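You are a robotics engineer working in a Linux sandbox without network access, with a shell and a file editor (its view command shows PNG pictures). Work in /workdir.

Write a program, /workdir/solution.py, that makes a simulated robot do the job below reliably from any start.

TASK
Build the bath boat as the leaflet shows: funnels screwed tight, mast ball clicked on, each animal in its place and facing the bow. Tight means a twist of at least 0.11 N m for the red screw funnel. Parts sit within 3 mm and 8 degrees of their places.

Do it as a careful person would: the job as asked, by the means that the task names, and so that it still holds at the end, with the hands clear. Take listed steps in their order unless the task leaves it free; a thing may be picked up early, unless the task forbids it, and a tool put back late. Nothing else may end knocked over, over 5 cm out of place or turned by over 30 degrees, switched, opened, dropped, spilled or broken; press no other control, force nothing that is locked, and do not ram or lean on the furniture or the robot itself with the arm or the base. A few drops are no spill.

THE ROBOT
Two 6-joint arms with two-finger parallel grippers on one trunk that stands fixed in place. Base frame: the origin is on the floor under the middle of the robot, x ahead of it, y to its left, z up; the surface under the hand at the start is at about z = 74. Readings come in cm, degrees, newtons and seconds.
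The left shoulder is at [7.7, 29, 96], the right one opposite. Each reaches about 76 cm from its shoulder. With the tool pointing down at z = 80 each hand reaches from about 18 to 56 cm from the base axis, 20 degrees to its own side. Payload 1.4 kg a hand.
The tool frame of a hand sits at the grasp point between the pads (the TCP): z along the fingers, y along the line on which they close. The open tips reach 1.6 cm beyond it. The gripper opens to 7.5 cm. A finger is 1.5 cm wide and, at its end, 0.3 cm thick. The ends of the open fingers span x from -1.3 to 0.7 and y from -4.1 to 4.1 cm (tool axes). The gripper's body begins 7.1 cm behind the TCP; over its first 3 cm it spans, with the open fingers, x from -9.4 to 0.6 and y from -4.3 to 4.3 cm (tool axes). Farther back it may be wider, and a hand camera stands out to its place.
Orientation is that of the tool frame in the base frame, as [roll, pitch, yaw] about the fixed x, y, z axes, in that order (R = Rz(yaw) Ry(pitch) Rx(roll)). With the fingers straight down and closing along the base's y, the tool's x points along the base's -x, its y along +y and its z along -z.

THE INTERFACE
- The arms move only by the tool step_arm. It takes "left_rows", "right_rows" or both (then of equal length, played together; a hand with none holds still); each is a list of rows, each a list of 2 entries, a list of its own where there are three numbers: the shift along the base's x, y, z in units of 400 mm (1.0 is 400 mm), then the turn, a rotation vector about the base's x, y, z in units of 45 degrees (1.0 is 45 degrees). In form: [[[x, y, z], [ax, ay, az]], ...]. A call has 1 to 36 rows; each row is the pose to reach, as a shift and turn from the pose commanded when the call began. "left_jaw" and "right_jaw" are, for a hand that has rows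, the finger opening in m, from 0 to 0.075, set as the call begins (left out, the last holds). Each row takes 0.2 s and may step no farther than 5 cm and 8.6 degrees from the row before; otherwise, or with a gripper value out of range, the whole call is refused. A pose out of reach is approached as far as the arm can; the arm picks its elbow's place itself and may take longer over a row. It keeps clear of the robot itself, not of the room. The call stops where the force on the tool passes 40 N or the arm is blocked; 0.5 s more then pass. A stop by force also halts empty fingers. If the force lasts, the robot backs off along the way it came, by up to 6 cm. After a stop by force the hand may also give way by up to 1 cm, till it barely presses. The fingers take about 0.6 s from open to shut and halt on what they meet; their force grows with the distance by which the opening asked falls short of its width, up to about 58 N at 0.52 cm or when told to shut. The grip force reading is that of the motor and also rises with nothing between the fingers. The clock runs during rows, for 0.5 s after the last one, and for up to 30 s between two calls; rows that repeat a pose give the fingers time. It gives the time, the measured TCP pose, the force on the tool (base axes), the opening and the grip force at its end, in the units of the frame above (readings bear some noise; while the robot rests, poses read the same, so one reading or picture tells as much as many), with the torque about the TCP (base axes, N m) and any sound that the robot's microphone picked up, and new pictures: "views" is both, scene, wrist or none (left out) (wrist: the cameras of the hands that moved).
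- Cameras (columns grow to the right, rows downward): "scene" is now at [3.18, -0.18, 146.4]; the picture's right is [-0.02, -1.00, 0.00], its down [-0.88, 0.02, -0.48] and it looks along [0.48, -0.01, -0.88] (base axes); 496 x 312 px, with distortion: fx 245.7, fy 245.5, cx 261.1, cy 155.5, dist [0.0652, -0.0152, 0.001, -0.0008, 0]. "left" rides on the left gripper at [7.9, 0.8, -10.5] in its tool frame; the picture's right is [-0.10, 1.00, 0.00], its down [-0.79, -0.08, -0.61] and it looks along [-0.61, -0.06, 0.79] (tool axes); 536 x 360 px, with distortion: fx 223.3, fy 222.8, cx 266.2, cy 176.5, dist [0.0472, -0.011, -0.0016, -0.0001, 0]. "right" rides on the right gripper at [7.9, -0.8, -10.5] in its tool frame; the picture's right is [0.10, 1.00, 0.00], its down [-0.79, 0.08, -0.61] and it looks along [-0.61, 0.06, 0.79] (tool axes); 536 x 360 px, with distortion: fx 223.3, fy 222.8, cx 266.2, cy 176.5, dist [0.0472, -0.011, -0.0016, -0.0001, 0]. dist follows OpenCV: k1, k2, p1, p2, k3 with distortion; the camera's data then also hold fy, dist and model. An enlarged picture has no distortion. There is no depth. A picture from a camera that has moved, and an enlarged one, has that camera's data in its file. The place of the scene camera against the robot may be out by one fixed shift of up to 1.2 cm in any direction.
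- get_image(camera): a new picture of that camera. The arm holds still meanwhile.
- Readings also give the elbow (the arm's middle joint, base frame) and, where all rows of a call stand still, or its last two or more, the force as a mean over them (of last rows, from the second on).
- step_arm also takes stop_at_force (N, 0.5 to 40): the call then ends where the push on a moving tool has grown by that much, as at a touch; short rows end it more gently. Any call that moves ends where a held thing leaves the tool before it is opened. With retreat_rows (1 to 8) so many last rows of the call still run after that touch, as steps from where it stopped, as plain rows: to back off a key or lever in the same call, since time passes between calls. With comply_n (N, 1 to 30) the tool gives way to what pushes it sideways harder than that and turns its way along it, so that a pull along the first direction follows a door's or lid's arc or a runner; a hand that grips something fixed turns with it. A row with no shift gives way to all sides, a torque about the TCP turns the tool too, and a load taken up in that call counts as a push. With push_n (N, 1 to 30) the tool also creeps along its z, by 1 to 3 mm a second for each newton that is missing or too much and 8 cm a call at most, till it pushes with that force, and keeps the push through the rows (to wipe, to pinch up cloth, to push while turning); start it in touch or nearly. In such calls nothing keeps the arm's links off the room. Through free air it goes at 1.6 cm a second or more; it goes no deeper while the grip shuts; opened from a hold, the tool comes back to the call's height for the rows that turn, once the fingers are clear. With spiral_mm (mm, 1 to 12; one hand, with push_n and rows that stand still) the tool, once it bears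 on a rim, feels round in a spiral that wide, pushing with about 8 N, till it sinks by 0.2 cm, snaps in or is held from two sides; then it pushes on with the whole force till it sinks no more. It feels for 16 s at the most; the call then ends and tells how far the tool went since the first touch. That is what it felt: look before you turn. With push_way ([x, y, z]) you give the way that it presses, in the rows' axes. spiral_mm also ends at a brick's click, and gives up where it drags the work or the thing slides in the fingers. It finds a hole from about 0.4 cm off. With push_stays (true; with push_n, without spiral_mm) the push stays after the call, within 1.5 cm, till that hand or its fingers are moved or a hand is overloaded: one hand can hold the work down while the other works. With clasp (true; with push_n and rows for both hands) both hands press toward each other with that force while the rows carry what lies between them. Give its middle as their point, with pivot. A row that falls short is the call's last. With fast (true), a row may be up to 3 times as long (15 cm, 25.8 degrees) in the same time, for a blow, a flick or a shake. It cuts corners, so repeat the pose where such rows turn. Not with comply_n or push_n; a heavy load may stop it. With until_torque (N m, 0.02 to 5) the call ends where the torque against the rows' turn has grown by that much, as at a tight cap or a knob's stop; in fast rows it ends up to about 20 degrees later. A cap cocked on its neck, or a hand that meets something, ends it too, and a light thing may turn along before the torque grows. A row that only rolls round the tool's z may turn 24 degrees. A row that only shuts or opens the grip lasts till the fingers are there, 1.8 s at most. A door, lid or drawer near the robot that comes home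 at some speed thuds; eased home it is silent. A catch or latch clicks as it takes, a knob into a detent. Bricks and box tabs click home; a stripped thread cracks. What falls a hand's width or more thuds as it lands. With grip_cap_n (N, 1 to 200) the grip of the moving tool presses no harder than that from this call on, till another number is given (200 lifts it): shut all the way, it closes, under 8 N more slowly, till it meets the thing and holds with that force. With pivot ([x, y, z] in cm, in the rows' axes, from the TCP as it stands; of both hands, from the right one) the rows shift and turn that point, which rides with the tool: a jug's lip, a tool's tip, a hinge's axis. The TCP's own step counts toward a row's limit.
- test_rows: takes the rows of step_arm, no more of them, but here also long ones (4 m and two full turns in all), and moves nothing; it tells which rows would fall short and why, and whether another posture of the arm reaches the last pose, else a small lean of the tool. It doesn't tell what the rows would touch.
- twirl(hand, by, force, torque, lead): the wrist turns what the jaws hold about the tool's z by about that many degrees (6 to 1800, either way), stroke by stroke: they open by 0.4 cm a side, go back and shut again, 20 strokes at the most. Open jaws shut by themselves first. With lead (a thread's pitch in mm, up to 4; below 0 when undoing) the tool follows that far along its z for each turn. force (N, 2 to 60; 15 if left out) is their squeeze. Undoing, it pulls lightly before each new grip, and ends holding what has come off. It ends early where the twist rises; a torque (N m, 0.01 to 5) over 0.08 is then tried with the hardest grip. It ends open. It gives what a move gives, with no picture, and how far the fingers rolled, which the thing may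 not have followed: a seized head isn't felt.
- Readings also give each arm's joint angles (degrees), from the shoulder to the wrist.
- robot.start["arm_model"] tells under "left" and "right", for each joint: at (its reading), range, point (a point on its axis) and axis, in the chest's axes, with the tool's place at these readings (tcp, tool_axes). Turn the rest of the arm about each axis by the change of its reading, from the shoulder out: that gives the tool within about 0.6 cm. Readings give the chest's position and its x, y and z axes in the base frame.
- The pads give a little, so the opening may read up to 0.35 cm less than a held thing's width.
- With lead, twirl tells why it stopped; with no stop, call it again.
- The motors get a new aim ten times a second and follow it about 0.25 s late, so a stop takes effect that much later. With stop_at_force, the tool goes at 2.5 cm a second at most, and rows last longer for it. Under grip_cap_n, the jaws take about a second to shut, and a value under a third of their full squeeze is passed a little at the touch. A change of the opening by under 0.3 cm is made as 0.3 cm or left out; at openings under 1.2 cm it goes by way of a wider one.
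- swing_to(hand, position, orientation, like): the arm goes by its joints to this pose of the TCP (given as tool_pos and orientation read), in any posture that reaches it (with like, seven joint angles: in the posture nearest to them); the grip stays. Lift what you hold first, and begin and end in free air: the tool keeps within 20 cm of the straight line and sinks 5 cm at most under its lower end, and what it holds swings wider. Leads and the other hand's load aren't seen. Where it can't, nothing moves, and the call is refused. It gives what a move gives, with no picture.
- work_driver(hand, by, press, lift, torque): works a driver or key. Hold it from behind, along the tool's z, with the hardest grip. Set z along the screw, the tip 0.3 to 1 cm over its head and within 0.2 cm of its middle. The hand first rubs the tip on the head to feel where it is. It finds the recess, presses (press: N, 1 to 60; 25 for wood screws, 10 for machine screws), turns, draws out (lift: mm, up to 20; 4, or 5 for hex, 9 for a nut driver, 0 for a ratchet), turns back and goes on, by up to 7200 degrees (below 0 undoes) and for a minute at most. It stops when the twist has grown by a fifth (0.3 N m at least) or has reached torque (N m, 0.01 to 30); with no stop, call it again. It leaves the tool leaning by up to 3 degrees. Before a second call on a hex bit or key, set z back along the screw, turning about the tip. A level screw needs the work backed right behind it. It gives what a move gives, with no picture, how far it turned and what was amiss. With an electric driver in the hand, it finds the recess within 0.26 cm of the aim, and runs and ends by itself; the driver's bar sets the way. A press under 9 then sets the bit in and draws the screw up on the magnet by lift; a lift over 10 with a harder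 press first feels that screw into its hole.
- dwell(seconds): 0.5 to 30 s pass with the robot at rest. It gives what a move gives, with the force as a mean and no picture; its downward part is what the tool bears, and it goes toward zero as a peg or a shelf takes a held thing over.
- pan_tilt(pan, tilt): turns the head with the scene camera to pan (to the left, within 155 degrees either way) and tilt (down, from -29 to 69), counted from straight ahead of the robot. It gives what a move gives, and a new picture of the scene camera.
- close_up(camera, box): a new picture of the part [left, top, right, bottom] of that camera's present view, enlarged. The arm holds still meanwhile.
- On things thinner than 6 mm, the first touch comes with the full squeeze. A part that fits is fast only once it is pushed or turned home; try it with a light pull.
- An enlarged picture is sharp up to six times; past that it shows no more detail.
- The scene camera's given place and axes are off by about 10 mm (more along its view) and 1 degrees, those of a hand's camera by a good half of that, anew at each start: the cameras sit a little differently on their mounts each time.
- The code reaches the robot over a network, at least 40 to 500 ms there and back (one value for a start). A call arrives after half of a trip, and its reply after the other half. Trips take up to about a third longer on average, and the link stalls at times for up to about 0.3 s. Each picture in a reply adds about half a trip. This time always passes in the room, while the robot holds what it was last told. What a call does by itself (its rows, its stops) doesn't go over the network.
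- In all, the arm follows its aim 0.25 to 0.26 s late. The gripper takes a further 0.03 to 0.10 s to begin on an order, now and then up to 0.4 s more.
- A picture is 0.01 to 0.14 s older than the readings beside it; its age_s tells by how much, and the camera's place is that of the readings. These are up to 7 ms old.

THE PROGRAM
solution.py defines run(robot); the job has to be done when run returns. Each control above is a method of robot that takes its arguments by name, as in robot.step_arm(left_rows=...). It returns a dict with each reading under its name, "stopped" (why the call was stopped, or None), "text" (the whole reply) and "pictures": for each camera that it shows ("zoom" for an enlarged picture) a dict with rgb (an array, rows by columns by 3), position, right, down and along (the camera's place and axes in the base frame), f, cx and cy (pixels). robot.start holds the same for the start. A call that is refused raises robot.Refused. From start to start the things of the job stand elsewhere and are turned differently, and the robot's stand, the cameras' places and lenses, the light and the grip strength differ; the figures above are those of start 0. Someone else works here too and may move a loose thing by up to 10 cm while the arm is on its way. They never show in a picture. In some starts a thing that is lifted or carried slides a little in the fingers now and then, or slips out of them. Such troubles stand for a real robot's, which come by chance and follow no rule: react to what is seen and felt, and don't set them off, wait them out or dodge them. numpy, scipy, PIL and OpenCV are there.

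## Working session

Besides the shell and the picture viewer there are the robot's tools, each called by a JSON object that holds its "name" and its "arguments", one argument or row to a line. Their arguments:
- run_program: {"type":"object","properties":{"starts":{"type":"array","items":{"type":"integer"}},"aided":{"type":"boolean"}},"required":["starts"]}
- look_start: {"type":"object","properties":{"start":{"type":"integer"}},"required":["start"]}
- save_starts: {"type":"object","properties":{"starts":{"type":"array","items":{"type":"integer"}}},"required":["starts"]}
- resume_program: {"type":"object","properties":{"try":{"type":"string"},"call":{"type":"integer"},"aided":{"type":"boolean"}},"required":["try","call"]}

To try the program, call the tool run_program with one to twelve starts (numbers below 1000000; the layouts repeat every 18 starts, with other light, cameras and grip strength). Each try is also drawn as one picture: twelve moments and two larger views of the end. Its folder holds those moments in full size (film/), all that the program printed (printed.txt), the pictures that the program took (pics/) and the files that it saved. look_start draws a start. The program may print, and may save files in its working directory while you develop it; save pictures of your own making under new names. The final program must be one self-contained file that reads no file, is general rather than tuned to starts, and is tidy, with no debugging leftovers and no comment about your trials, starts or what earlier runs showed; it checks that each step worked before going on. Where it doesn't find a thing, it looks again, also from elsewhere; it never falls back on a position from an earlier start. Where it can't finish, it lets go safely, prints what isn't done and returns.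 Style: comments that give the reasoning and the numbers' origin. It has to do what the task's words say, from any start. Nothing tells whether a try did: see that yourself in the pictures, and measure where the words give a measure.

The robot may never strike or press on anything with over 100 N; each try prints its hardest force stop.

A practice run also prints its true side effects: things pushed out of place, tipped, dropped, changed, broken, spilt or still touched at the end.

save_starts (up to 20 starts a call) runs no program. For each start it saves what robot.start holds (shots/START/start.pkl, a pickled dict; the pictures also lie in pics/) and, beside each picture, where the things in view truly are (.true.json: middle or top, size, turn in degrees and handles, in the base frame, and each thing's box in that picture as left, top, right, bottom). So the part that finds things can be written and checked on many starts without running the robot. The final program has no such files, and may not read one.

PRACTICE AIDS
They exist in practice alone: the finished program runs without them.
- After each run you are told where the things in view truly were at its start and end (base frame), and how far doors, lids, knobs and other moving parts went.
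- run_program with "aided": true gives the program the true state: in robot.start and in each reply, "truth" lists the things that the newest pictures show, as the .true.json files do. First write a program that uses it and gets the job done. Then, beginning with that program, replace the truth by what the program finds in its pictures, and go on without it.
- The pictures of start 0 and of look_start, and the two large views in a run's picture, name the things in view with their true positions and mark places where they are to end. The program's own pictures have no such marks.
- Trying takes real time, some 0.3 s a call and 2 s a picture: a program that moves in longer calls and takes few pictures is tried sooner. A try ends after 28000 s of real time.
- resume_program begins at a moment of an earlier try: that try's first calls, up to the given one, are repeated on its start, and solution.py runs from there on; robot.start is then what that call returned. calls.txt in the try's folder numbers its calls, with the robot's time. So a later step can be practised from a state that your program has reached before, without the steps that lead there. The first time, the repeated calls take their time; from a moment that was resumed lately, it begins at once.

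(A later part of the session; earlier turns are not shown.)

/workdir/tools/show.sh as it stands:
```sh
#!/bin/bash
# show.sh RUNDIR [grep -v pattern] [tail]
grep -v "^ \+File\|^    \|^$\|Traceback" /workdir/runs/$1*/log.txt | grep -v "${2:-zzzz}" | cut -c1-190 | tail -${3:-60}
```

```bash
cd /workdir && for s in 19 21 23 25; do echo "## $s"; grep -B1 "REPLY.*reach" runs/027_start$s/log.txt | grep -v "TROUBLE\|^--" | cut -c1-220 | head -7; done; cat src/30_linkage.py | sed -n 14,200p
```

```text
## 19
 295  429 measure deck [-0.   -0.07  8.47] 0.42 0.10 ['0.68', '0.80'] drift [ 0.05 -0.01 -0.02] [-0.01 -0.   -0.  ]
 296  431   REPLY right hand out of reach, approached as far as the arm can: row 1 (row 1: the arm would meet the other arm; short by 0.4 cm and 1.0 degrees)
 395  577 observer right -2.49 [ 16. -10. 122.  19. -27. -21.]
 396  582   REPLY right hand out of reach, approached as far as the arm can: row 22 (row 22: the arm would meet the other arm; short by 0.9 cm and 2.0 degrees)
 814 1358 observer left -2.05 [-25.  41.  60.  59.  48.  67.]
 815 1366   REPLY left hand out of reach, approached as far as the arm can: row 34 (row 34: the arm would meet the other arm; short by 1.2 cm and 2.0 degrees)
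 816 1367   REPLY left hand out of reach, approached as far as the arm can: row 1 (row 1: the arm would meet the other arm; short by 1.5 cm and 1.0 degrees)
## 21
 308  505 observer left -1.22 [-22. -12. 112.  30.   8.   4.]
 309  509   REPLY left hand out of reach, approached as far as the arm can: row 14 (row 14: the arm would meet the other arm; short by 0.5 cm and 1.0 degrees)
 310  510   REPLY right hand out of reach, approached as far as the arm can: row 1 (row 1: the arm would meet the other arm; short by 1.9 cm and 2.0 degrees)
 311  511   REPLY right hand out of reach, approached as far as the arm can: row 1 (row 1: the arm would meet the other arm; short by 1.0 cm and 1.0 degrees)
 312  512   REPLY right hand out of reach, approached as far as the arm can: row 1 (row 1: the arm would meet the other arm; short by 1.1 cm and 1.0 degrees)
 313  513   REPLY right hand out of reach, approached as far as the arm can: row 1 (row 1: the arm would meet the other arm; short by 1.1 cm and 1.0 degrees)
 314  514   REPLY right hand out of reach, approached as far as the arm can: row 1 (row 1: the arm would meet the other arm; short by 1.1 cm and 1.0 degrees)
## 23
1680 3249 observer left -1.78 [-27.  53.  27.  87.  44.  75.]
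1681 3257   REPLY left hand out of reach, approached as far as the arm can: row 34 (row 34: the arm would meet the other arm; short by 1.0 cm and 2.0 degrees)
1682 3259   REPLY left hand out of reach, approached as far as the arm can: row 3 (row 3: the arm would meet the other arm; short by 0.3 cm and 0.0 degrees)
1683 3260   REPLY left hand out of reach, approached as far as the arm can: row 1 (row 1: the arm would meet the other arm; short by 1.0 cm and 1.0 degrees)
1684 3261   REPLY left hand out of reach, approached as far as the arm can: row 1 (row 1: the arm would meet the other arm; short by 0.9 cm and 1.0 degrees)
1685 3262   REPLY left hand out of reach, approached as far as the arm can: row 1 (row 1: the arm would meet the other arm; short by 1.0 cm and 1.0 degrees)
1686 3263   REPLY left hand out of reach, approached as far as the arm can: row 1 (row 1: the arm would meet the other arm; short by 0.9 cm and 1.0 degrees)
## 25
1019 1743 measure ball [1.17 1.14 1.5 ] 4.18 0.00 ['0.62', '0.66', '0.88', '0.12'] drift [ 0.03 -0.03 -0.07] [-0.06  0.13 -0.07]
1020 1746   REPLY left hand out of reach, approached as far as the arm can: row 1 (row 1: joint 4 at its end (1 is at the shoulder); short by 1.1 cm and 1.0 degrees)
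1021 1747   REPLY left hand out of reach, approached as far as the arm can: row 1 (row 1: joint 4 at its end (1 is at the shoulder); short by 0.8 cm and 1.0 degrees)
1022 1748   REPLY left hand out of reach, approached as far as the arm can: row 1 (row 1: joint 4 at its end (1 is at the shoulder); short by 0.8 cm and 1.0 degrees)
1023 1749   REPLY left hand out of reach, approached as far as the arm can: row 1 (row 1: joint 4 at its end (1 is at the shoulder); short by 0.9 cm and 1.0 degrees)
1024 1750   REPLY left hand out of reach, approached as far as the arm can: row 1 (row 1: joint 4 at its end (1 is at the shoulder); short by 0.9 cm and 1.0 degrees)
1025 1750 stopover ball [53.48 33.   74.  ] y0.0 l0.0 inf 1.17
class Linkage:
    """Closed-form kinematics, for whole arrays of poses. The joints (rad) are: azimuth, three
    pitches (0 is straight on), the wrist's sideways bend and its roll."""

    # The model's ranges with a margin for the joints' sag; the elbow stays off its stretch.
    LOW = np.radians([-135, -60, 10, -70, -80, -114])
    HIGH = np.radians([135, 112, 150, 98, 80, 114])

    def __init__(self, model, chest):
        base, shoulder, _, elbow, wrist, bend, roll = np.array(model['point']) + chest
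        roll_axis = unit(np.array(model['axis'][6]))
        centre = roll + roll_axis * ((bend - roll) @ roll_axis)
        self.base = np.array([base[0], base[1], shoulder[2]])
        self.offset = length(shoulder - self.base)
        self.links = np.array([length(elbow - shoulder), length(wrist - elbow), length(centre - wrist)])
        self.tcp = np.array(model['tool_axes']) @ (np.array(model['tcp']) + chest - centre)

    def joints(self, q):
        """Places of the shoulder, the elbow, the wrist's pitch joint and the wrist's centre."""
        pitch = np.cumsum(q[..., 1:4], -1)
        zero = np.zeros(q.shape[:-1] + (1,))
        out = self.offset + np.concatenate([zero, np.cumsum(self.links * np.sin(pitch), -1)], -1)
        up = np.concatenate([zero, np.cumsum(self.links * np.cos(pitch), -1)], -1)
        return self.base + np.stack([out * np.cos(q[..., :1]), out * np.sin(q[..., :1]), up], -1)

    def forward(self, q):
        R = turns(2, q[..., 0]) @ turns(1, q[..., 1:4].sum(-1)) @ turns(0, q[..., 4]) @ turns(2, q[..., 5])
        T = np.zeros(q.shape[:-1] + (4, 4))
        T[..., :3, :3], T[..., :3, 3], T[..., 3, 3] = R, self.joints(q)[..., 3, :] + R @ self.tcp, 1
        return T

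    def backward(self, T):
        """Elbow-up joints; beyond the reach the elbow comes out straight, which is out of range."""
        centre = T[..., :3, 3] - T[..., :3, :3] @ self.tcp - self.base
        azimuth = np.arctan2(centre[..., 1], centre[..., 0])
        M = turns(2, -azimuth) @ T[..., :3, :3]
        pitch = np.arctan2(M[..., 0, 2], M[..., 2, 2]) % (2 * np.pi)
        upper, fore, short = self.links
        out = np.hypot(centre[..., 0], centre[..., 1]) - self.offset - short * np.sin(pitch)
        up = centre[..., 2] - short * np.cos(pitch)
        elbow = np.arccos(np.clip((out ** 2 + up ** 2 - upper ** 2 - fore ** 2) / (2 * upper * fore), -1, 1))
        shoulder = np.arctan2(out, up) - np.arctan2(fore * np.sin(elbow), upper + fore * np.cos(elbow))
        return np.stack([azimuth, shoulder, elbow, pitch - shoulder - elbow,
                         -np.arcsin(np.clip(M[..., 1, 2], -1, 1)), np.arctan2(M[..., 1, 0], M[..., 1, 1])], -1)

    def margin(self, q):
        """Degrees to the nearest joint limit; below zero the posture can't be taken."""
        return np.degrees(np.minimum(q - self.LOW, self.HIGH - q).min(-1))

    def axes(self, q):
        """A point on each joint's axis, and its direction."""
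        shoulder, elbow, wrist, centre = self.joints(q)
        plane = turns(2, q[0])
        across = plane[:, 1]
        pitched = plane @ turns(1, q[1:4].sum())
        return (np.array([self.base, shoulder, elbow, wrist, centre, centre]),
                np.array([(0, 0, 1), across, across, across, pitched[:, 0], (pitched @ turns(0, q[4]))[:, 2]]))

    def jacobian(self, q, point=None):
        """Shift of a point that rides with the hand (the TCP if none is given), and turn."""
        point = self.forward(q)[:3, 3] if point is None else point
        places, ways = self.axes(q)
        return np.vstack([np.cross(ways, point - places).T, ways.T])

    def gravity(self, q):
        """Torque of the arm's own weight on each joint (N m), from rough masses: it only
        gives the form of the sag, whose size is measured."""
        places, ways = self.axes(q)
        masses = [(1.3, (places[1] + places[2]) / 2), (0.9, (places[2] + places[3]) / 2), (0.45, places[3]),
                  (0.4, places[4]), (0.9, places[5] + 5 * ways[5])]
        torque = np.zeros(6)
        for last, (mass, at) in enumerate(masses, 2):
            lever = at - places[:last]
            torque[:last] += 0.0981 * mass * (lever[:, 0] * ways[:last, 1] - lever[:, 1] * ways[:last, 0])
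        return torque
```

```bash
cd /workdir && tools/show.sh 027_start20 zzz 10 | cut -c1-400; tools/show.sh 027_start22 "attempt\|load \|mount\|CHECK" 500 | awk '($1>=95 && $1<=310)' | cut -c1-165
```

```text
   0    0 ===== 0 setup
   7    9 survey [('hull', array([52.2, -9.4])), ('deck', array([35.2, -6.4]))] hull 0.32; deck 0.52 MISSING ['hull', 'wheel', 'ballast', 'cabin', 'roof', 'funnel', 'mast', 'buoy', 'pennant'
  35    9 survey [] wheel 0.58; cabin 0.53; lion head 0.60; giraffe body 0.69; giraffe head 0.58; funnel 0.70; buoy 0.60 MISSING ['hull']
  35    9 FAILED setup the hull or the deck isn't to be seen
<run_path>.Trouble: the hull or the deck isn't to be seen
  35    9 end, real 40 s
  95  124 adjust [0.3 0.7 0.3 0.4 0.2 0.2 0.2 0.1 0.2 0.1 0.2 0.3 0.1 0.1] [-0.2   0.09  0.77  1.6  -2.27  1.47  0.04  0.05  0.58 -0.07  0.31 -0.07 -0.03] [ 0.33  0.
  95  124 head [-0.57 -0.22  1.02] [-0.4  0.7 -0.2] 0.87 0.92
  97  124 survey []  MISSING []
  97  124 survey []  MISSING []
  97  124 ===== 1 hull
 101  133 refind deck 0.15 [-2.36 -2.61  0.  ] [ 0. -0. -0.] 0.01
 101  133 TROUBLE the deck isn't where it was
 106  140 survey [('deck', array([36.3, -2.4]))]  MISSING []
 106  140 survey []  MISSING []
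 110  151 refind deck 0.78 [-0.16  0.06  0.  ] [-0.   0.   0.1] 0.00
 114  159 grip deck right 0.04 tilt 0.00 miss [-0.06 -0.06 -0.14] width 0.45 0.42 [ 55.  41.  83.  51.  -2. -34.]
 122  176 refind hull 0.78 [ 0.3  -0.03  0.  ] [ 0.  -0.   0.1] 0.01
 126  185 grip hull left 4.81 tilt 50.00 miss [0.06 0.01 0.06] width 1.00 0.90 [-19.  66.  35.  29.  21.  15.]
 140  207 confirm hull [-0.04  0.24  0.  ] 0.03 1.01 0.87
 153  227 confirm deck [ 0.5  -0.22  0.  ] 0.00 -1.30 0.08
 153  227 TROUBLE the deck isn't where it was put
 158  236 survey [('deck', array([ 36.3, -41.1]))] deck 0.64 MISSING []
 158  236 survey []  MISSING []
 162  244 refind deck 0.43 [-0.53 -1.03  0.  ] [ 0. -0.  1.] 0.02
 166  251 grip deck right 0.14 tilt 0.02 miss [ 0.   -0.09 -0.07] width 0.45 0.45 [-33.  17. 121.  37.  -2.  64.]
 174  263 refind hull 0.84 [-0.13 -0.14  0.  ] [ 0.   0.  -0.8] 0.03
 178  272 grip hull left 0.00 tilt 0.03 miss [-0.04  0.03  0.05] width 1.00 0.90 [-45.  44.  65.  69.   2.  -2.]
 191  287 confirm hull [-0.19 -0.04  0.  ] 0.01 0.20 0.86
 204  309 confirm deck [ 0.   -0.02  0.  ] 0.01 0.17 0.72
 204  309 ===== 2 wheel
 210  321 refind wheel 0.88 [-0.18  0.17  0.  ] [ 0.  -0.  -0.3] 0.00
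 214  329 grip wheel left 3.45 tilt 0.00 miss [0.03 0.04 0.11] width 5.00 4.92 [ -8.  25. 108.  44.   2.   1.]
 220  337 observer right -1.47 [ 31.  56.  34.  60. -43. -54.]
 226  345 measure wheel [-0.08 -0.14  2.48] 0.22 -0.10 ['0.72', '0.78'] drift [ 0.03  0.09 -0.26] [-0.12  0.05 -0.02]
 231  349 measure wheel [-0.03  0.19  2.53] 0.05 -0.35 ['0.77', '0.74'] drift [ 0.13  0.06 -0.14] [-0.09 -0.   -0.08]
 236  352 measure wheel [0.05 0.1  2.42] 0.12 -0.20 ['0.74', '0.78'] drift [ 0.12  0.07 -0.11] [-0.08 -0.01 -0.11]
 237  355 try wheel 0 [0.01 0.09 1.13] 0.16 -0.09 entry 1.72 aside [0. 0.] [0. 0.]
 241  355 measure wheel [0.02 0.1  1.09] 0.08 -0.22 ['0.80', '0.75'] drift [ 0.14  0.04 -0.14] [-0.06 -0.05 -0.15]
 242  356 down wheel [-0.06  0.07  0.7 ] 0.14 -0.13
 248  360 locate wheel [-16.74   0.03   1.19] y-0.0 l3.0 0.77 hull 0.78 [34.71 -2.58 74.  ] y-89.1 l0.0
 248  360 confirm wheel [-0.05  0.03  0.12] 0.00 -0.04 0.77
 249  365 ===== 3 ballast
 254  376 refind ballast 0.92 [-0.21  0.28  0.  ] [ 0.   0.  -0.8] 0.01
 258  383 grip ballast left 3.56 tilt 45.00 miss [-0.16  0.07  0.04] width 5.00 4.95 [ 9. 65. 49. 26. 29. 29.]
 261  385 stopover ballast [40.72 33.   74.  ] y105.0 l0.0 14.38 3.54
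 264  398 observer right -0.11 [ 44.  63.  45.   8. -27. -14.]
 278  414 confirm ballast [-0.03 -0.67  0.01] 0.01 -0.14 0.91
 283  430 refind ballast 0.73 [-0.15  0.01 -0.  ] [-0.  0.  0.] 0.02
 287  438 grip ballast left 2.45 tilt 11.99 miss [0.01 0.09 0.05] width 2.20 2.16 [-7. 40. 92. 49. -9. 66.]
 293  448 observer right -1.03 [-12.  -9. 124.  51. -53. -78.]
 299  456 measure ballast [-0.16  0.13  1.19] 0.38 0.50 ['0.74', '0.69'] drift [-0.03 -0.23 -0.19] [-0.06  0.07 -0.06]
 304  459 measure ballast [-0.22 -0.09  1.12] 0.50 0.27 ['0.71', '0.76'] drift [-0.01 -0.26 -0.21] [-0.11  0.09 -0.17]
 309  462 measure ballast [ 0.05 -0.08  1.33] 0.09 0.04 ['0.65', '0.73'] drift [-0.05 -0.26 -0.2 ] [-0.11  0.1  -0.25]
 310  464 try ballast 0 [0.3  0.02 0.79] 0.49 -0.29 entry 0.80 aside [0. 0.] [0. 0.]
```

```bash
cd /workdir; wc -c src/*.py; cat src/70_handling.py
```

```text
  2604 src/10_geom.py
  5966 src/20_mesh.py
  8602 src/25_shapes.py
  4794 src/30_linkage.py
  8133 src/35_parts.py
 19201 src/40_vision.py
 12975 src/42_eyes.py
 10930 src/45_arm.py
  6725 src/50_room.py
 11124 src/55_bench.py
 12489 src/60_planner.py
 12037 src/65_watch.py
  5947 src/67_search.py
 10416 src/70_handling.py
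  3733 src/80_job.py
  2294 src/base0.py
  7464 src/dev.py
  8933 src/dev_models.py
  1067 src/kin0.py
  4157 src/x_cal.py
  1178 src/x_cam.py
   602 src/x_job.py
  2758 src/x_pos.py
    42 src/x_setup.py
  1307 src/x_str.py
   869 src/x_tiles.py
166347 total
# --------------------------------------------------------------------------
# Picking and placing
# --------------------------------------------------------------------------

PITCH = 0.2          # of the funnels' thread (cm), from how far they sink with each turn
THREAD = 1.2         # and its length
TIGHT = 0.2          # N m: nearly twice what is asked, since the twist is read only roughly
ROLL_FRICTION = 0.08  # what the wrist's torque reads while it turns freely


class Handler(Seeker):
    def over(self, part, hand):
        """By how much the hand must rise for its fingertips to be level with the part's top."""
        return max(part.points()[:, 2].max() - apply(hand, (0, 0, 1.6))[2], 0) + 0.3

    def pick(self, part, seat, arms):
        """Takes the part with the arm and the grip that suit its seat."""
        kind = part.kind
        for attempt in range(4):
            cost, arm, turn, k = self.best_grip(part, seat, arms)
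            if cost == np.inf:
                raise Trouble(f'the {part.name} is out of reach')
            planned = part.T @ kind.turns[turn] @ kind.approaches[k]
            self.make_way(arm)
            self.go(arm, lifted(arm, arm.posture(planned), min(self.over(part, planned), 7) + 2.5))
            arm.set_jaws(kind.widths[k] + 2 * SPARE)
            arm.stroke(arm.modelled(arm.target))
            self.refind(arm, part)
            goal = part.T @ kind.turns[turn] @ kind.approaches[k]
            change = difference(goal, planned)
            if (length(change[:3]) < 1.5 and length(change[3:]) < 0.25 * (1 + attempt)
                    and self.pick_costs(arm, part, part.T)[turn, k] < np.inf):
                break
            arms = [arm] if self.best_grip(part, seat, [arm])[0] < cost + 2 else arms
        else:
            raise Trouble(f"the {part.name} doesn't keep still")
        q = arm.posture(goal)
        arm.stroke(arm.modelled(lifted(arm, q, self.over(part, goal) + 0.5)))
        arm.slide(arm.modelled(lifted(arm, q, 0.6)))
        arm.stroke(goal, free=False)
        miss = inverse(goal) @ arm.hand.T
        arm.settle()
        arm.set_jaws(0, 6, grip_cap_n=kind.squeeze)
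        trace('grip', part, arm, cost, 'tilt', 180 - lean_of(goal), 'miss', miss[:3, 3], 'width', kind.widths[k], arm.opening,
              np.degrees(q).round())
        if arm.opening < 0.6 * kind.widths[k] - 0.1:
            arm.set_jaws(kind.widths[k] + 2 * SPARE)
            raise Trouble(f'the fingers missed the {part.name}')
        # The pads centre the part between them and square it up; the rest of the miss stays.
        stays = pose(miss[:3, 3] * (1, 0, 1), rotation(rotation_vector(miss[:3, :3]) * (0, 1, 0)))
        part.parent, part.local, arm.held = arm.hand, inverse(kind.grips[k] @ stays), part
        arm.free_bias, arm.load_width, arm.taken_at = arm.bias.copy(), arm.opening, arm.q
        arm.load_doubt, arm.load_support = grip_doubt(part, (0.15, 0.06, 0.15), (1.5, 2, 3)), 0.0
        arm.slide(arm.modelled(lifted(arm, arm.target, 3)))
        self.check_load(arm)
        return arm

    def let_go(self, arm, seat):
        """Opens just enough, and leaves straight upward."""
        part, arm.bias = arm.held, arm.free_bias
        arm.settle()
        arm.set_jaws(arm.opening + 0.2 + 2 * RELEASE)
        part.attach(seat.support)
        part.local = raised(part.local, -max(misfit(part, seat)[0][2], 0) if seat.fall else 0)
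        arm.held = None
        arm.slide(arm.modelled(lifted(arm, arm.target, min(self.over(part, arm.hand.T), 7) + 1.5)))

    def place(self, arm, seat):
        part = arm.held
        costs = self.place_costs(arm, part, seat).ravel()
        if costs.min() == np.inf:
            raise Trouble(f"the {part.name} can't be put in place as it is held")
        part.local = part.local @ inverse(part.kind.turns[costs.argmin()])   # a turn that leaves it as it is

        def goal(height, aside=(0, 0), yaw=0):
            """The hand's pose with the part that far over its seat."""
            if seat.support is None:
                return raised(seat.T, height) @ inverse(part.local)
            return seat.T @ upright(*aside, height, yaw) @ inverse(part.local)

        self.make_way(arm)
        if seat.support is not None:
            self.check_boat()
        self.go(arm, lifted(arm, arm.posture(goal(seat.entry + 1)), 2))
        arm.stroke(goal(seat.entry + 1), tip=apply(part.T, seat.point))
        if seat.support is not None or part.kind.rests:
            ends = [arm.posture(goal(0, yaw=-angle)) for angle in range(0, SWEEP * (part.name == 'funnel') + 1, 30)]
            self.post_observer(arm, part, apply(raised(seat.T, seat.entry), seat.point),
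                               ends[:1] + [lifted(arm, q, max(9, seat.entry + 3)) for q in ends])
        if seat.support is None:
            self.check_load(arm)
            arm.stroke(goal(0.7))
            arm.slide(goal(-0.3), 0.3)
        else:
            part.home = seat.local
            self.hover(arm, seat, goal)
            {'funnel': self.screw, 'ball': self.click}.get(part.name, self.insert)(arm, seat, goal)
        self.let_go(arm, seat)
        self.confirm(arm, part, seat)
        if self.observer is not None:
            self.park(self.observer)

    def hover(self, arm, seat, goal):
        """Brings the held part to rest just over its seat."""
        for attempt in range(4):
            shift, lean, turn = self.measure(arm, seat)
            if attempt and length(shift[:2]) < 0.15 and lean < 2 and abs(turn) < 2:
                break
            if self.place_costs(arm, arm.held, seat).ravel()[0] == np.inf and (lean > 6 or abs(turn) > 6):
                raise Trouble(f'the {arm.held.name} has shifted too far in the fingers')
            arm.stroke(goal(seat.entry + 0.7), tip=apply(arm.held.T, seat.point))

    def enter(self, arm, seat, goal, entered):
        """Comes down, with 2 N at most, till the part has entered. A miss leaves it resting on
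        the rim, where it is measured to aim better. Gives the aim that worked."""
        part, aside = arm.held, np.zeros(2)
        for attempt in range(12):
            # The cameras may be half a millimetre out, so later tries feel round their aim.
            probe = 0.03 * math.sqrt(max(attempt - 2, 0)) * np.array([math.cos(2.4 * attempt), math.sin(2.4 * attempt)])
            arm.stroke(goal(seat.entry - 0.6, aside + probe), free=False, tip=apply(part.T, seat.point))
            trace('try', part, attempt, *misfit(part, seat), 'entry', seat.entry, 'aside', aside, probe)
            shift = self.measure(arm, seat)[0]
            if length(shift[:2]) < 0.25 and entered(shift):
                return aside + probe
            aside -= np.clip(0.3 * (shift[:2] - probe), -0.1, 0.1)
        raise Trouble(f"the {part.name} doesn't find its place")

    def insert(self, arm, seat, goal):
        aside = self.enter(arm, seat, goal, lambda shift: shift[2] < seat.entry - 0.28)
        arm.slide(goal(seat.fall or -0.4, aside), 0.4)
        for attempt in range(4):   # one that binds on the way is drawn back a little and set straight
            trace('down', arm.held, *misfit(arm.held, seat))
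            if misfit(arm.held, seat)[0][2] < seat.fall + 0.2 or self.measure(arm, seat)[0][2] < seat.fall + 0.2:
                return
            arm.stroke(goal(seat.fall - 0.4 - 0.2 * attempt), free=False)
        raise Trouble(f"the {arm.held.name} doesn't go down")

    def click(self, arm, seat, goal):
        """Presses the ball on, harder and harder till it is heard to take."""
        self.enter(arm, seat, goal, lambda shift: shift[2] < seat.entry - 0.4 and length(shift[:2]) < 0.15)
        arm.settle()
        arm.set_jaws(0, 3, grip_cap_n=200)
        for force in range(4, 33, 4):
            reply = arm.bear([force - 2, force, force])
            trace('press', force, arm.force, *misfit(arm.held, seat), np.degrees(arm.q - arm.target).round(1))
            heard = 'snap' in reply['text'] or 'click' in reply['text']
            if heard:
                break
        arm.bear(np.linspace(force, 0, 5))
        if self.measure(arm, seat)[0][2] > 0.12 and not heard:
            raise Trouble("the ball doesn't click on")

    def screw(self, arm, seat, goal):
        """Runs the funnel down in half turns of the hand, then tightens it."""
        part, height = arm.held, THREAD
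        self.enter(arm, seat, goal, lambda shift: length(shift[:2]) < 0.08)

        def turn(angles, **options):
            arm.follow([arm.posture(goal(height + PITCH * angle / 360, yaw=angle)) for angle in angles], **options)

        for stroke in range(24):
            yaw, seated = yaw_of(arm.hand.T), False
            try:   # slowly near the end, where the stop comes a quarter of a second late
                turn(np.linspace(0, -SWEEP, 24 if height > 0.3 else 46)[1:], force=1.5, until_torque=0.06)
            except Stopped:
                seated = True
            angle = wrapped(yaw_of(arm.hand.T) - yaw + 90) - 90
            grip = part.local
            part.parent, part.local = seat.support, raised(seat.local, height + PITCH * angle / 360)
            support = self.locate(arm, part, spread((0.03, 0.03, 0.06), (0.5, 0.5, 0.01)))
            height, part.parent, part.local = misfit(part, seat)[0][2], arm.hand, grip
            trace('turn', angle, 'twist', arm.twist, 'height', height)
            arm.settle()
            arm.set_jaws(arm.load_width + 2 * SPARE)
            turn(np.linspace(angle, 0, 24))
            arm.stroke(goal(height))
            arm.settle()
            arm.set_jaws(0, 6, grip_cap_n=40 if seated else 12)
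            # The boat would turn along at 0.13 N m; 10 N from above hold it for three times that.
            if seated and height < 0.25:
                arm.bear([3, 6, 10])
                twists = [0]
                for angle in range(-3, -90, -3):
                    turn([angle + 1.5, angle], force=10)
                    twists.append(arm.twist - ROLL_FRICTION)
                    trace('tighten', angle, arm.twist, arm.force, np.degrees(arm.q - arm.target).round(1))
                    if min(twists[-2:]) > TIGHT:
                        arm.settle()
                        arm.bear([6, 3, 0])
                        return
                raise Trouble("the funnel doesn't get tight")
        raise Trouble("the funnel doesn't go down")
```

```bash
cd /workdir; cat src/80_job.py; cat src/x_job.py
```

```text
ORDER = (['wheel', 'ballast', 'deck', 'cabin', 'roof', 'funnel', 'funnel', 'mast', 'buoy', 'buoy', 'pennant', 'ball']
         + [f'{animal} {piece}' for piece in ('body', 'head') for animal in ('giraffe', 'lion', 'fox')])


class Builder(Handler):
    def move(self, part, seat):
        """From wherever the part stands to the seat, by way of a stopover if no one grip suits both."""
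        for _ in range(5):
            arm = self.holder(part)
            if arm is None:
                cost, first = self.best_grip(part, seat, self.free_arms())[0], seat
                if cost > 8:
                    detour, stop = self.stopover(part, seat)
                    first = stop if detour + 5 < cost else seat
                arm = self.pick(part, first, self.free_arms())
            cost = self.place_costs(arm, part, seat).min()
            detour, stop = self.stopover(part, seat) if cost > 9 else (np.inf, None)
            if cost < detour + 5 or stop is None:
                return self.place(arm, seat)
            trace('stopover', part, stop.T, cost, detour)
            self.place(arm, stop)
        raise Trouble(f'no grip brings the {part.name} to its place')

    def recover(self):
        """Back off, see what the hands still hold, and look for whatever is lost."""
        for arm in self.arms:
            part = arm.held
            if part is not None and (arm.opening < 0.6 * arm.load_width or not part.known):
                if arm.opening > 0.6 * arm.load_width:   # it holds something it can't make out: back where it was
                    self.go(arm, lifted(arm, arm.taken_at, 3))
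                    arm.slide(arm.modelled(arm.taken_at))
                part.attach(None)
                part.known, arm.held, arm.bias = False, None, arm.free_bias
                arm.set_jaws(arm.load_width + 2 * SPARE)
            if arm.hand.T[2, 3] < TABLE + 22:
                arm.slide(arm.modelled(lifted(arm, arm.target, 3)))
        if self.boat_moved or not all(part.known for part in self.parts):
            for arm in self.arms:
                self.park(arm)
            self.search()

    def persist(self, step):
        """Repeats a step till it has worked."""
        for attempt in range(6):
            try:
                if attempt:
                    self.recover()
                return step()
            except Trouble as trouble:
                trace('TROUBLE', trouble)
                last = trouble
        raise last

    def bring_hull(self):
        right = self.holder(self.deck) or self.pick(self.deck, None, self.arms[1:])
        site = self.building_site()
        edge = min(apply(T, self.hull.kind.points)[:, 1].min() for T in (self.hull.T, site.T))
        aside = lifted(right, right.target, TABLE + 17 - right.hand.T[2, 3])
        while apply(right.modelled(aside) @ self.deck.local, self.deck.kind.points)[:, 1].max() > edge - 6:
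            aside[0] -= 0.03
        self.go(right, aside)
        self.move(self.hull, site)
        self.hull.done = True
        self.make_way(right)
        self.check_load(right)
        self.place(right, self.stopover(self.deck, self.seat(self.deck))[1])

    def install(self, name):
        self.check_table()
        parts = [part for part in self.parts if part.name == name and not part.done and part.known]
        if not parts:
            raise Trouble(f"the {name} isn't to be seen")
        part = min(parts, key=lambda part: (part.parent is None, part.T[0, 3]))
        seat = self.seat(part)
        if self.holder(part) is None and seated(part, seat) and name != 'funnel':   # it has dropped into place
            part.attach(seat.support)
        else:
            self.move(part, seat)
        part.done = True
def run(robot):
    B,step=restore(robot)
    steps=[lambda:B.set_up(),lambda:B.persist(B.bring_hull)]+[lambda n=n:B.persist(lambda:B.install(n)) for n in ORDER]
    names=['setup','hull']+ORDER
    for k in range(step,DEV.get('until',99)):
        if k>=len(steps): break
        log('=====',k,names[k])
        if names[k] in DEV.get('skip',[]): continue
        try: steps[k]()
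        except (Trouble,KeyError) as e:
            log('FAILED',names[k],e)
            if k in (0,1,4) or any(a.held for a in B.arms): raise
            B.parts=[p for p in B.parts if p.known]
        checkpoint(B,k+1)
```

```bash
cd /workdir; cat src/65_watch.py src/67_search.py
```

```text
# --------------------------------------------------------------------------
# Measuring while working: the hand, what it holds and the boat against each other
# --------------------------------------------------------------------------

def grip_doubt(part, shift, turn):
    """Doubt of a held part's pose in the hand's axes: it turns about the pads."""
    return about_point(spread(shift, turn), part.local[:3, 3] - (0, 0, 1))


def levelled(T):
    return upright(T[0, 3], T[1, 3], TABLE, yaw_of(T))


def misfit(part, seat):
    """How far the part is from its seat: the shift of its entering point in the seat's axes,
    its lean and its turn."""
    T = inverse(seat.T) @ part.T
    turn = 0.0 if part.kind.symmetry == ROUND else wrapped(yaw_of(T), part.kind.symmetry)
    return apply(T, seat.point) - seat.point, lean_of(T), turn


def seated(part, seat):
    """Within the task's 3 mm and 8 degrees, less what the cameras may be out."""
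    shift, lean, turn = misfit(part, seat)
    return length(shift) < 0.25 and lean < 6 and abs(turn) < 6


class Watcher(Planner):
    def make_way(self, arm):
        if self.other(arm).held is None:
            self.park(self.other(arm))

    def boat_points(self, target):
        """Points of the boat near the target, and the target itself."""
        points = np.vstack([target] + [part.points() for part in self.parts if part.done])
        return points[np.linalg.norm(points - target, axis=1) < 6]

    def post_observer(self, arm, part, target, postures):
        """One camera is unsure of distances and of a part's lean. So the free hand looks on
        from the side, clear of all the postures that the working arm is going to take."""
        other = self.other(arm)
        if other.held is None:
            columns = np.vstack([self.columns(other), arm_columns(arm, postures)])
            cost, q = self.viewpoint(other, target, (15, 45), [part.points(), self.boat_points(target)], columns,
                                     unit(target - arm.camera.T[:3, 3]))
            trace('observer', other, cost, q if q is None else np.degrees(q).round())
            if q is not None:
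                self.go(other, q)
                other.stroke(other.modelled(q))
                self.observer = other

    def lookers(self, arm):
        return [arm] + [self.observer] * (self.observer is not None)

    def look(self, arm, points):
        """The whole picture and an enlargement of the points, from this hand and from its observer."""
        return [picture for looker in self.lookers(arm) for picture in (looker.eye.whole(), looker.eye.zoom(points, 1))]

    def fit(self, doubts, pictures, things, reaches):
        fit = Fit(doubts, [(pictures, things, self.scenery())], reaches, 160)
        for arm in self.arms:
            arm.keep_drift()
        return fit

    def check_table(self):
        """Someone else works here too: are the loose parts that the head sees still in their places?"""
        blockers = [arm_spheres(arm, arm.q[None], arm.opening, arm.held) for arm in self.arms]
        middles = np.vstack([middles[0] for middles, _ in blockers]
                            + [np.linspace(*arm.linkage.joints(arm.q)[:2], 6) for arm in self.arms])
        radii = np.concatenate([radii for _, radii in blockers] + [[6] * 12]) + 1.5
        eye = self.head.frame.T[:3, 3]
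        loose = [part for part in self.parts if part.known and part.parent is None and not part.done and np.all(
            np.linalg.norm(np.cross(middles - eye, unit(part.T[:3, 3] - eye)), axis=1) > radii + part.kind.girth)]
        for side in (1, -1):
            parts = [part for part in loose if side * part.T[1, 3] >= 0]
            picture = self.head.zoom(np.vstack([part.points() for part in parts]), 3) if parts else None
            for part in parts:
                share = colour_share(picture, part, self.scenery())
                trace('share', part, share, part.share)
                if share < 0.4 * part.share:
                    part.known = False
                part.share = share
        if not all(part.known for part in loose):
            raise Trouble('something has been moved')

    def check_boat(self):
        """The same for the boat, before a hand carries something over it."""
        top = self.deck if self.deck.done else self.hull
        fit = self.fit({self.hull: on_table(0.3, 1)}, [self.head.zoom(top.points(), 2)], [top], (0.6, 0.3))
        support, count = fit.support(top)
        trace('boat', support, count, fit)
        fit.undo()
        if support < 0.45 and count > 60:
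            self.boat_moved = True
            raise Trouble('the boat has been moved')

    def refind(self, arm, part):
        """With the hand over a loose part, see exactly where it is. Someone may have moved it."""
        others, expected = self.scenery(), part.local
        if part.parent is None:
            picture = arm.eye.zoom(part.points(), 2)
            doubts = {arm.hand: self.hand_doubt(arm, 1.5) + spread((0, 0, 0.15))}
            merit = recognise(picture, part, others, 1.8, 12 if part.kind.radius > 10 else 180, doubts)
            if merit < 0.6 and part.kind.rests:   # it may lie otherwise than it seemed from afar
                ground = pose((*apply(expected, part.kind.middle)[:2], apply(expected, part.kind.points)[:, 2].min()))
                merit = recognise(picture, part, others, 2.5, 180, doubts,
                                  [part.local, ground] + [ground @ rest for rest in part.kind.rests])
            if part.name.endswith('body') and standing(part.T):
                square_up(picture, part, others)
            arm.keep_drift()
        else:
            merit = self.locate(arm, part, spread(0.2, 3))
        trace('refind', part, merit, difference(part.local, expected), lean_of(part.T))
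        if merit < 0.35:
            part.local, part.known = expected, False
            raise Trouble(f"the {part.name} isn't where it was")

    def see_load(self, arm, pictures, slack):
        """Follow the held part in the fingers. If it no longer fits, it may have slid, swung or
        turned. slack scales the doubt of the observer's pose."""
        part, start = arm.held, arm.held.local
        observer = {looker.hand: self.hand_doubt(looker, slack) for looker in self.lookers(arm)[1:]}

        def attempt(guess, doubt, reaches):
            part.local = guess
            fit = Fit({part: doubt, **observer}, [(pictures, [part], self.scenery())], reaches, 160)
            result = *fit.support(part), part.local, doubt
            trace('attempt', part, result[0], difference(part.local, start), fit)
            fit.undo()
            return result

        best = attempt(start, arm.load_doubt + grip_doubt(part, 0.03, 0.7), (0.3, 0.12, 0.05))
        if best[1] < 25:   # hidden from this side, so nothing can be told
            return best[-1]
        if best[0] < max(0.9 * arm.load_support, 0.65):
            wide = grip_doubt(part, (0.4, 0.15, 0.4), (4, 12, 8))
            guesses = [(0, 0, 0), (0.5, 0, 0), (0.2, 14, 0), (0.2, -14, 0), (0.2, 30, 0), (0.2, -30, 0)]
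            guesses += [(0, 0, 22), (0, 0, -22)] * (part.kind.symmetry != ROUND)
            for number, (slide, swing, spin) in enumerate(guesses):
                if number > 3 and best[0] > 0.65:
                    break
                guess = pose((0, 0, 1 + slide), about('y', swing)) @ pose((0, 0, -1)) @ start @ upright(0, 0, 0, spin)
                result = attempt(guess, wide, (0.7, 0.3, 0.12, 0.05))
                # One view is easily fooled, and so is a guess that hides most of the part.
                if result[0] > best[0] + (0.15 if number and not observer else 0.04) and result[1] > best[1] / 2:
                    best = result
        arm.load_support, _, part.local, doubt = best
        trace('load', part, arm.load_support, difference(part.local, start))
        if arm.load_support < 0.3:
            part.local, part.known = start, False
            raise Trouble(f"the {part.name} isn't in the fingers")
        return doubt

    def check_load(self, arm):
        self.see_load(arm, self.look(arm, arm.held.points()), 1.5)

    def see_boat(self, arm, pictures, support):
        """Fits the hands and the boat to each other: it may have been nudged, and each part on it
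        has a little play. Gives the parts that were used, and what doubt is left of all."""
        things = list(dict.fromkeys(support.lineage() + [self.deck] * self.deck.done))
        doubts = {looker.hand: self.hand_doubt(looker, 2) for looker in self.lookers(arm)}
        for part in things:
            if part is self.hull:
                part.local, doubts[part] = levelled(part.local), on_table(0.4, 2)
            else:
                part.local, doubts[part] = part.home, spread((0.04, 0.04, 0.02), (0.5, 0.5, 1.5))
        fit = self.fit(doubts, pictures, things, (0.8, 0.3))
        if max(fit.support(thing)[0] for thing in things) < 0.35:
            self.boat_moved = True
            raise Trouble("the boat isn't where it was")
        return things, {frame: doubt / 4 for frame, doubt in doubts.items()}

    def measure(self, arm, seat):
        """The held part against its seat."""
        part = arm.held
        near = np.linalg.norm(part.kind.points - seat.point, axis=1) < 6
        pictures = self.look(arm, np.vstack([part.points()[near], apply(raised(seat.T, seat.entry), [seat.point])]))
        things, doubts = self.see_boat(arm, pictures, seat.support)
        doubt = self.see_load(arm, pictures, 0.5)
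        fit = self.fit({part: doubt, **doubts}, pictures, [part] + things, (0.15, 0.06))
        arm.load_doubt = fit.doubt(part)
        trace('measure', part, *misfit(part, seat), ['%.2f' % fit.support(thing)[0] for thing in [part] + things],
              'drift', *[looker.drift[:3] for looker in self.lookers(arm)], fit)
        return misfit(part, seat)

    def locate(self, arm, part, doubt, guesses=None):
        """A part on the boat, and the boat itself. Gives the share of its edges that were found."""
        pictures = self.look(arm, part.points())
        things, doubts = self.see_boat(arm, pictures, part.parent)
        best = (-1, None)
        for part.local in guesses or [part.local]:
            fit = self.fit({**doubts, part: doubt}, pictures, things + [part], (0.5, 0.2, 0.08))
            best = max(best, (fit.support(part)[0], part.local), key=lambda entry: entry[0])
            trace('locate', part, part.local, fit.support(part)[0], 'hull', fit.support(self.hull)[0], self.hull.T, fit)
            if best[0] > 0.7:
                break
        support, part.local = best
        return support

    def confirm(self, arm, part, seat):
        """After letting go: is the part where it should be?"""
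        if seat.support is None:
            part.local = shifted(seat.T, (part.T - seat.T)[:3, 3] * (1, 1, 0))
            doubts = {part: on_table(0.5, 5), **{looker.hand: self.hand_doubt(looker) for looker in self.lookers(arm)}}
            support = self.fit(doubts, self.look(arm, part.points()), [part], (0.5, 0.2, 0.08)).support(part)[0]
        elif part.name == 'wheel':   # it may have spun on its axle, which doesn't matter
            spins = [part.home @ pose(seat.point, about('y', angle)) @ pose(-seat.point) for angle in (0, 15, 30, -15)]
            support = self.locate(arm, part, about_point(spread(0.2, (3, 8, 3)), -seat.point), spins)
            part.local = pose(apply(part.local, seat.point) - seat.point, about('z', yaw_of(part.local)))
        else:
            support = self.locate(arm, part, spread(0.2, 3), [part.local, part.home, raised(part.home, seat.entry)])
        trace('confirm', part, *misfit(part, seat), support)
        if support < 0.4:
            part.attach(None)
            part.known = False
            raise Trouble(f"the {part.name} isn't where it was put")
        if seat.support is not None and not seated(part, seat):
            raise Trouble(f"the {part.name} isn't seated")
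# --------------------------------------------------------------------------
# Finding what is lost: moved by someone, hidden, dropped or fallen over
# --------------------------------------------------------------------------

def stray_places(picture, part, scenery):
    """Places on the boat where the picture shows the part's colours and nothing known has them."""
    grid = np.stack(np.meshgrid(*[np.arange(0, size, 3.0) for size in picture.size]), -1)
    pixels, features = grid.reshape(-1, 2), colour_features(picture.colours(grid))
    index, depth, paint, _ = cast(picture, scenery, pixels)
    expected = nearest_paint(len(pixels), index, depth, paint).reshape(grid.shape[:2])
    match = np.max([paint_match(features, colour) for colour in part.kind.paints], 0)
    mask = (match > 0.4) & (match > paint_match(features, expected) + 0.2) & (expected != PAINT['any'])
    count, labels, sizes, middles = cv2.connectedComponentsWithStats(
        cv2.morphologyEx(mask.astype(np.uint8), cv2.MORPH_OPEN, np.ones((3, 3))))
    places = []
    for label in sorted(range(1, count), key=lambda label: -sizes[label, -1])[:3]:
        # The patch's middle lies about a centimetre over the surface that is behind it.
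        pixel = middles[label] * 3
        depth = cast(picture, scenery, pixel[None])[1]
        ground = apply(picture.frame.T, np.append((pixel - picture.centre) / picture.f, 1) * depth.min())[2] \
            if len(depth) else TABLE
        if sizes[label, -1] > 14:
            places.append(np.append(picture.on_plane(pixel, ground + 1)[:2], ground))
    return places


class Seeker(Watcher):
    def find_boat(self):
        """By the deck if that is on, since it hides the hull; the rest goes along."""
        top = self.deck if self.deck.done else self.hull
        probe = Part(top.name, top.kind)
        probe.local = top.T
        others = [thing for thing in self.scenery() if self.hull not in thing.lineage()]
        merit = recognise(self.head.zoom(top.points(), 13), probe, others, 12, 45)
        trace('find boat', merit, difference(probe.T, top.T))
        if merit < 0.3:
            raise Trouble("the boat isn't to be seen")
        self.hull.local, self.boat_moved = levelled(probe.T @ inverse(top.T) @ self.hull.T), False

    def look_from_above(self, place, arms):
        """Brings one of the hands' cameras over a place. Gives its arm, or None."""
        ring = level(circle(2.5, *place[:2], 12), place[2] + 0.5)
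        cost, q, arm = min(((*self.viewpoint(arm, place, (40, 70), [ring], self.columns(arm, other_arm=False)), arm)
                            for arm in arms), key=lambda option: option[0])
        if q is None:
            return None
        self.make_way(arm)
        self.go(arm, q)
        arm.stroke(arm.modelled(q))
        return arm

    def inspect(self, part, place):
        """A close look for the part round a place on the table or on the boat, however it lies."""
        arm, last, kind = self.look_from_above(place, self.free_arms()), part.local, part.kind
        if arm is None:
            return False
        on_boat = place[2] > TABLE + 0.2
        starts = [pose(place) @ rest for rest in [np.eye(4)] + kind.rests]
        if part.home is not None:   # it may have dropped into its seat, or on to that seat's rim
            seat = self.seat(part)
            starts += [raised(seat.T, height) for height in (0, seat.entry)] * (length((seat.T[:3, 3] - place)[:2]) < 4)
        merit = recognise(arm.eye.zoom([place], kind.radius + 4), part, self.scenery(), 3, 180,
                          {arm.hand: self.hand_doubt(arm, 1.5)}, starts)
        trace('inspect', part, place, merit, part.T)
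        if 0.2 < merit and (on_boat or merit < 0.6):   # it may lean on something, which takes two views
            self.post_observer(arm, part, apply(part.T, kind.middle), [arm.q])
            pictures = self.look(arm, part.points())
            things, doubts = self.see_boat(arm, pictures, self.hull) if on_boat else (
                [], {looker.hand: self.hand_doubt(looker) for looker in self.lookers(arm)})
            free = about_point(spread(0.6, 15), -part.T[:3, :3] @ kind.middle)
            fit = self.fit({part: free, **doubts}, pictures, [part] + things, (1, 0.6, 0.3, 0.12, 0.06))
            merit = fit.support(part)[0]
            trace('inspect2', part, merit, part.T, fit)
        part.known = merit > 0.5
        if not part.known:
            part.local = last
        return part.known

    def outlooks(self):
        """The head's camera first, then the hands' over various parts of the table."""
        for arm in self.free_arms():
            self.park(arm)
        if self.boat_moved:
            self.find_boat()
        yield self.head
        for x, y in ((45, 8), (35, 35), (62, 22)):
            for arm in self.free_arms():
                if self.look_from_above(np.array([x, y * arm.sign, TABLE]), [arm]):
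                    yield arm.eye

    def search(self):
        """Looks till the places of all parts are known, or there is nowhere else to look from."""
        for eye in self.outlooks():
            plan = survey(eye, self.parts, self.arm_things())
            lost = [part for part in self.parts if not part.known and self.holder(part) is None]
            boat = eye.zoom(self.hull.points(), 5) if lost and self.hull.done else None
            places = {part: [np.append(spot[:2], TABLE) for spot, kinds in plan.spots(self.scenery(), [part.kind]) if kinds]
                      + (stray_places(boat, part, self.scenery()) if boat else []) for part in lost}
            for part in lost:
                trace('lost', part, part.T, places[part])
                for place in sorted(places[part], key=lambda place: length((place - part.T[:3, 3])[:2]))[:3]:
                    if self.inspect(part, place):
                        break
            if all(part.known for part in lost):
                return
```

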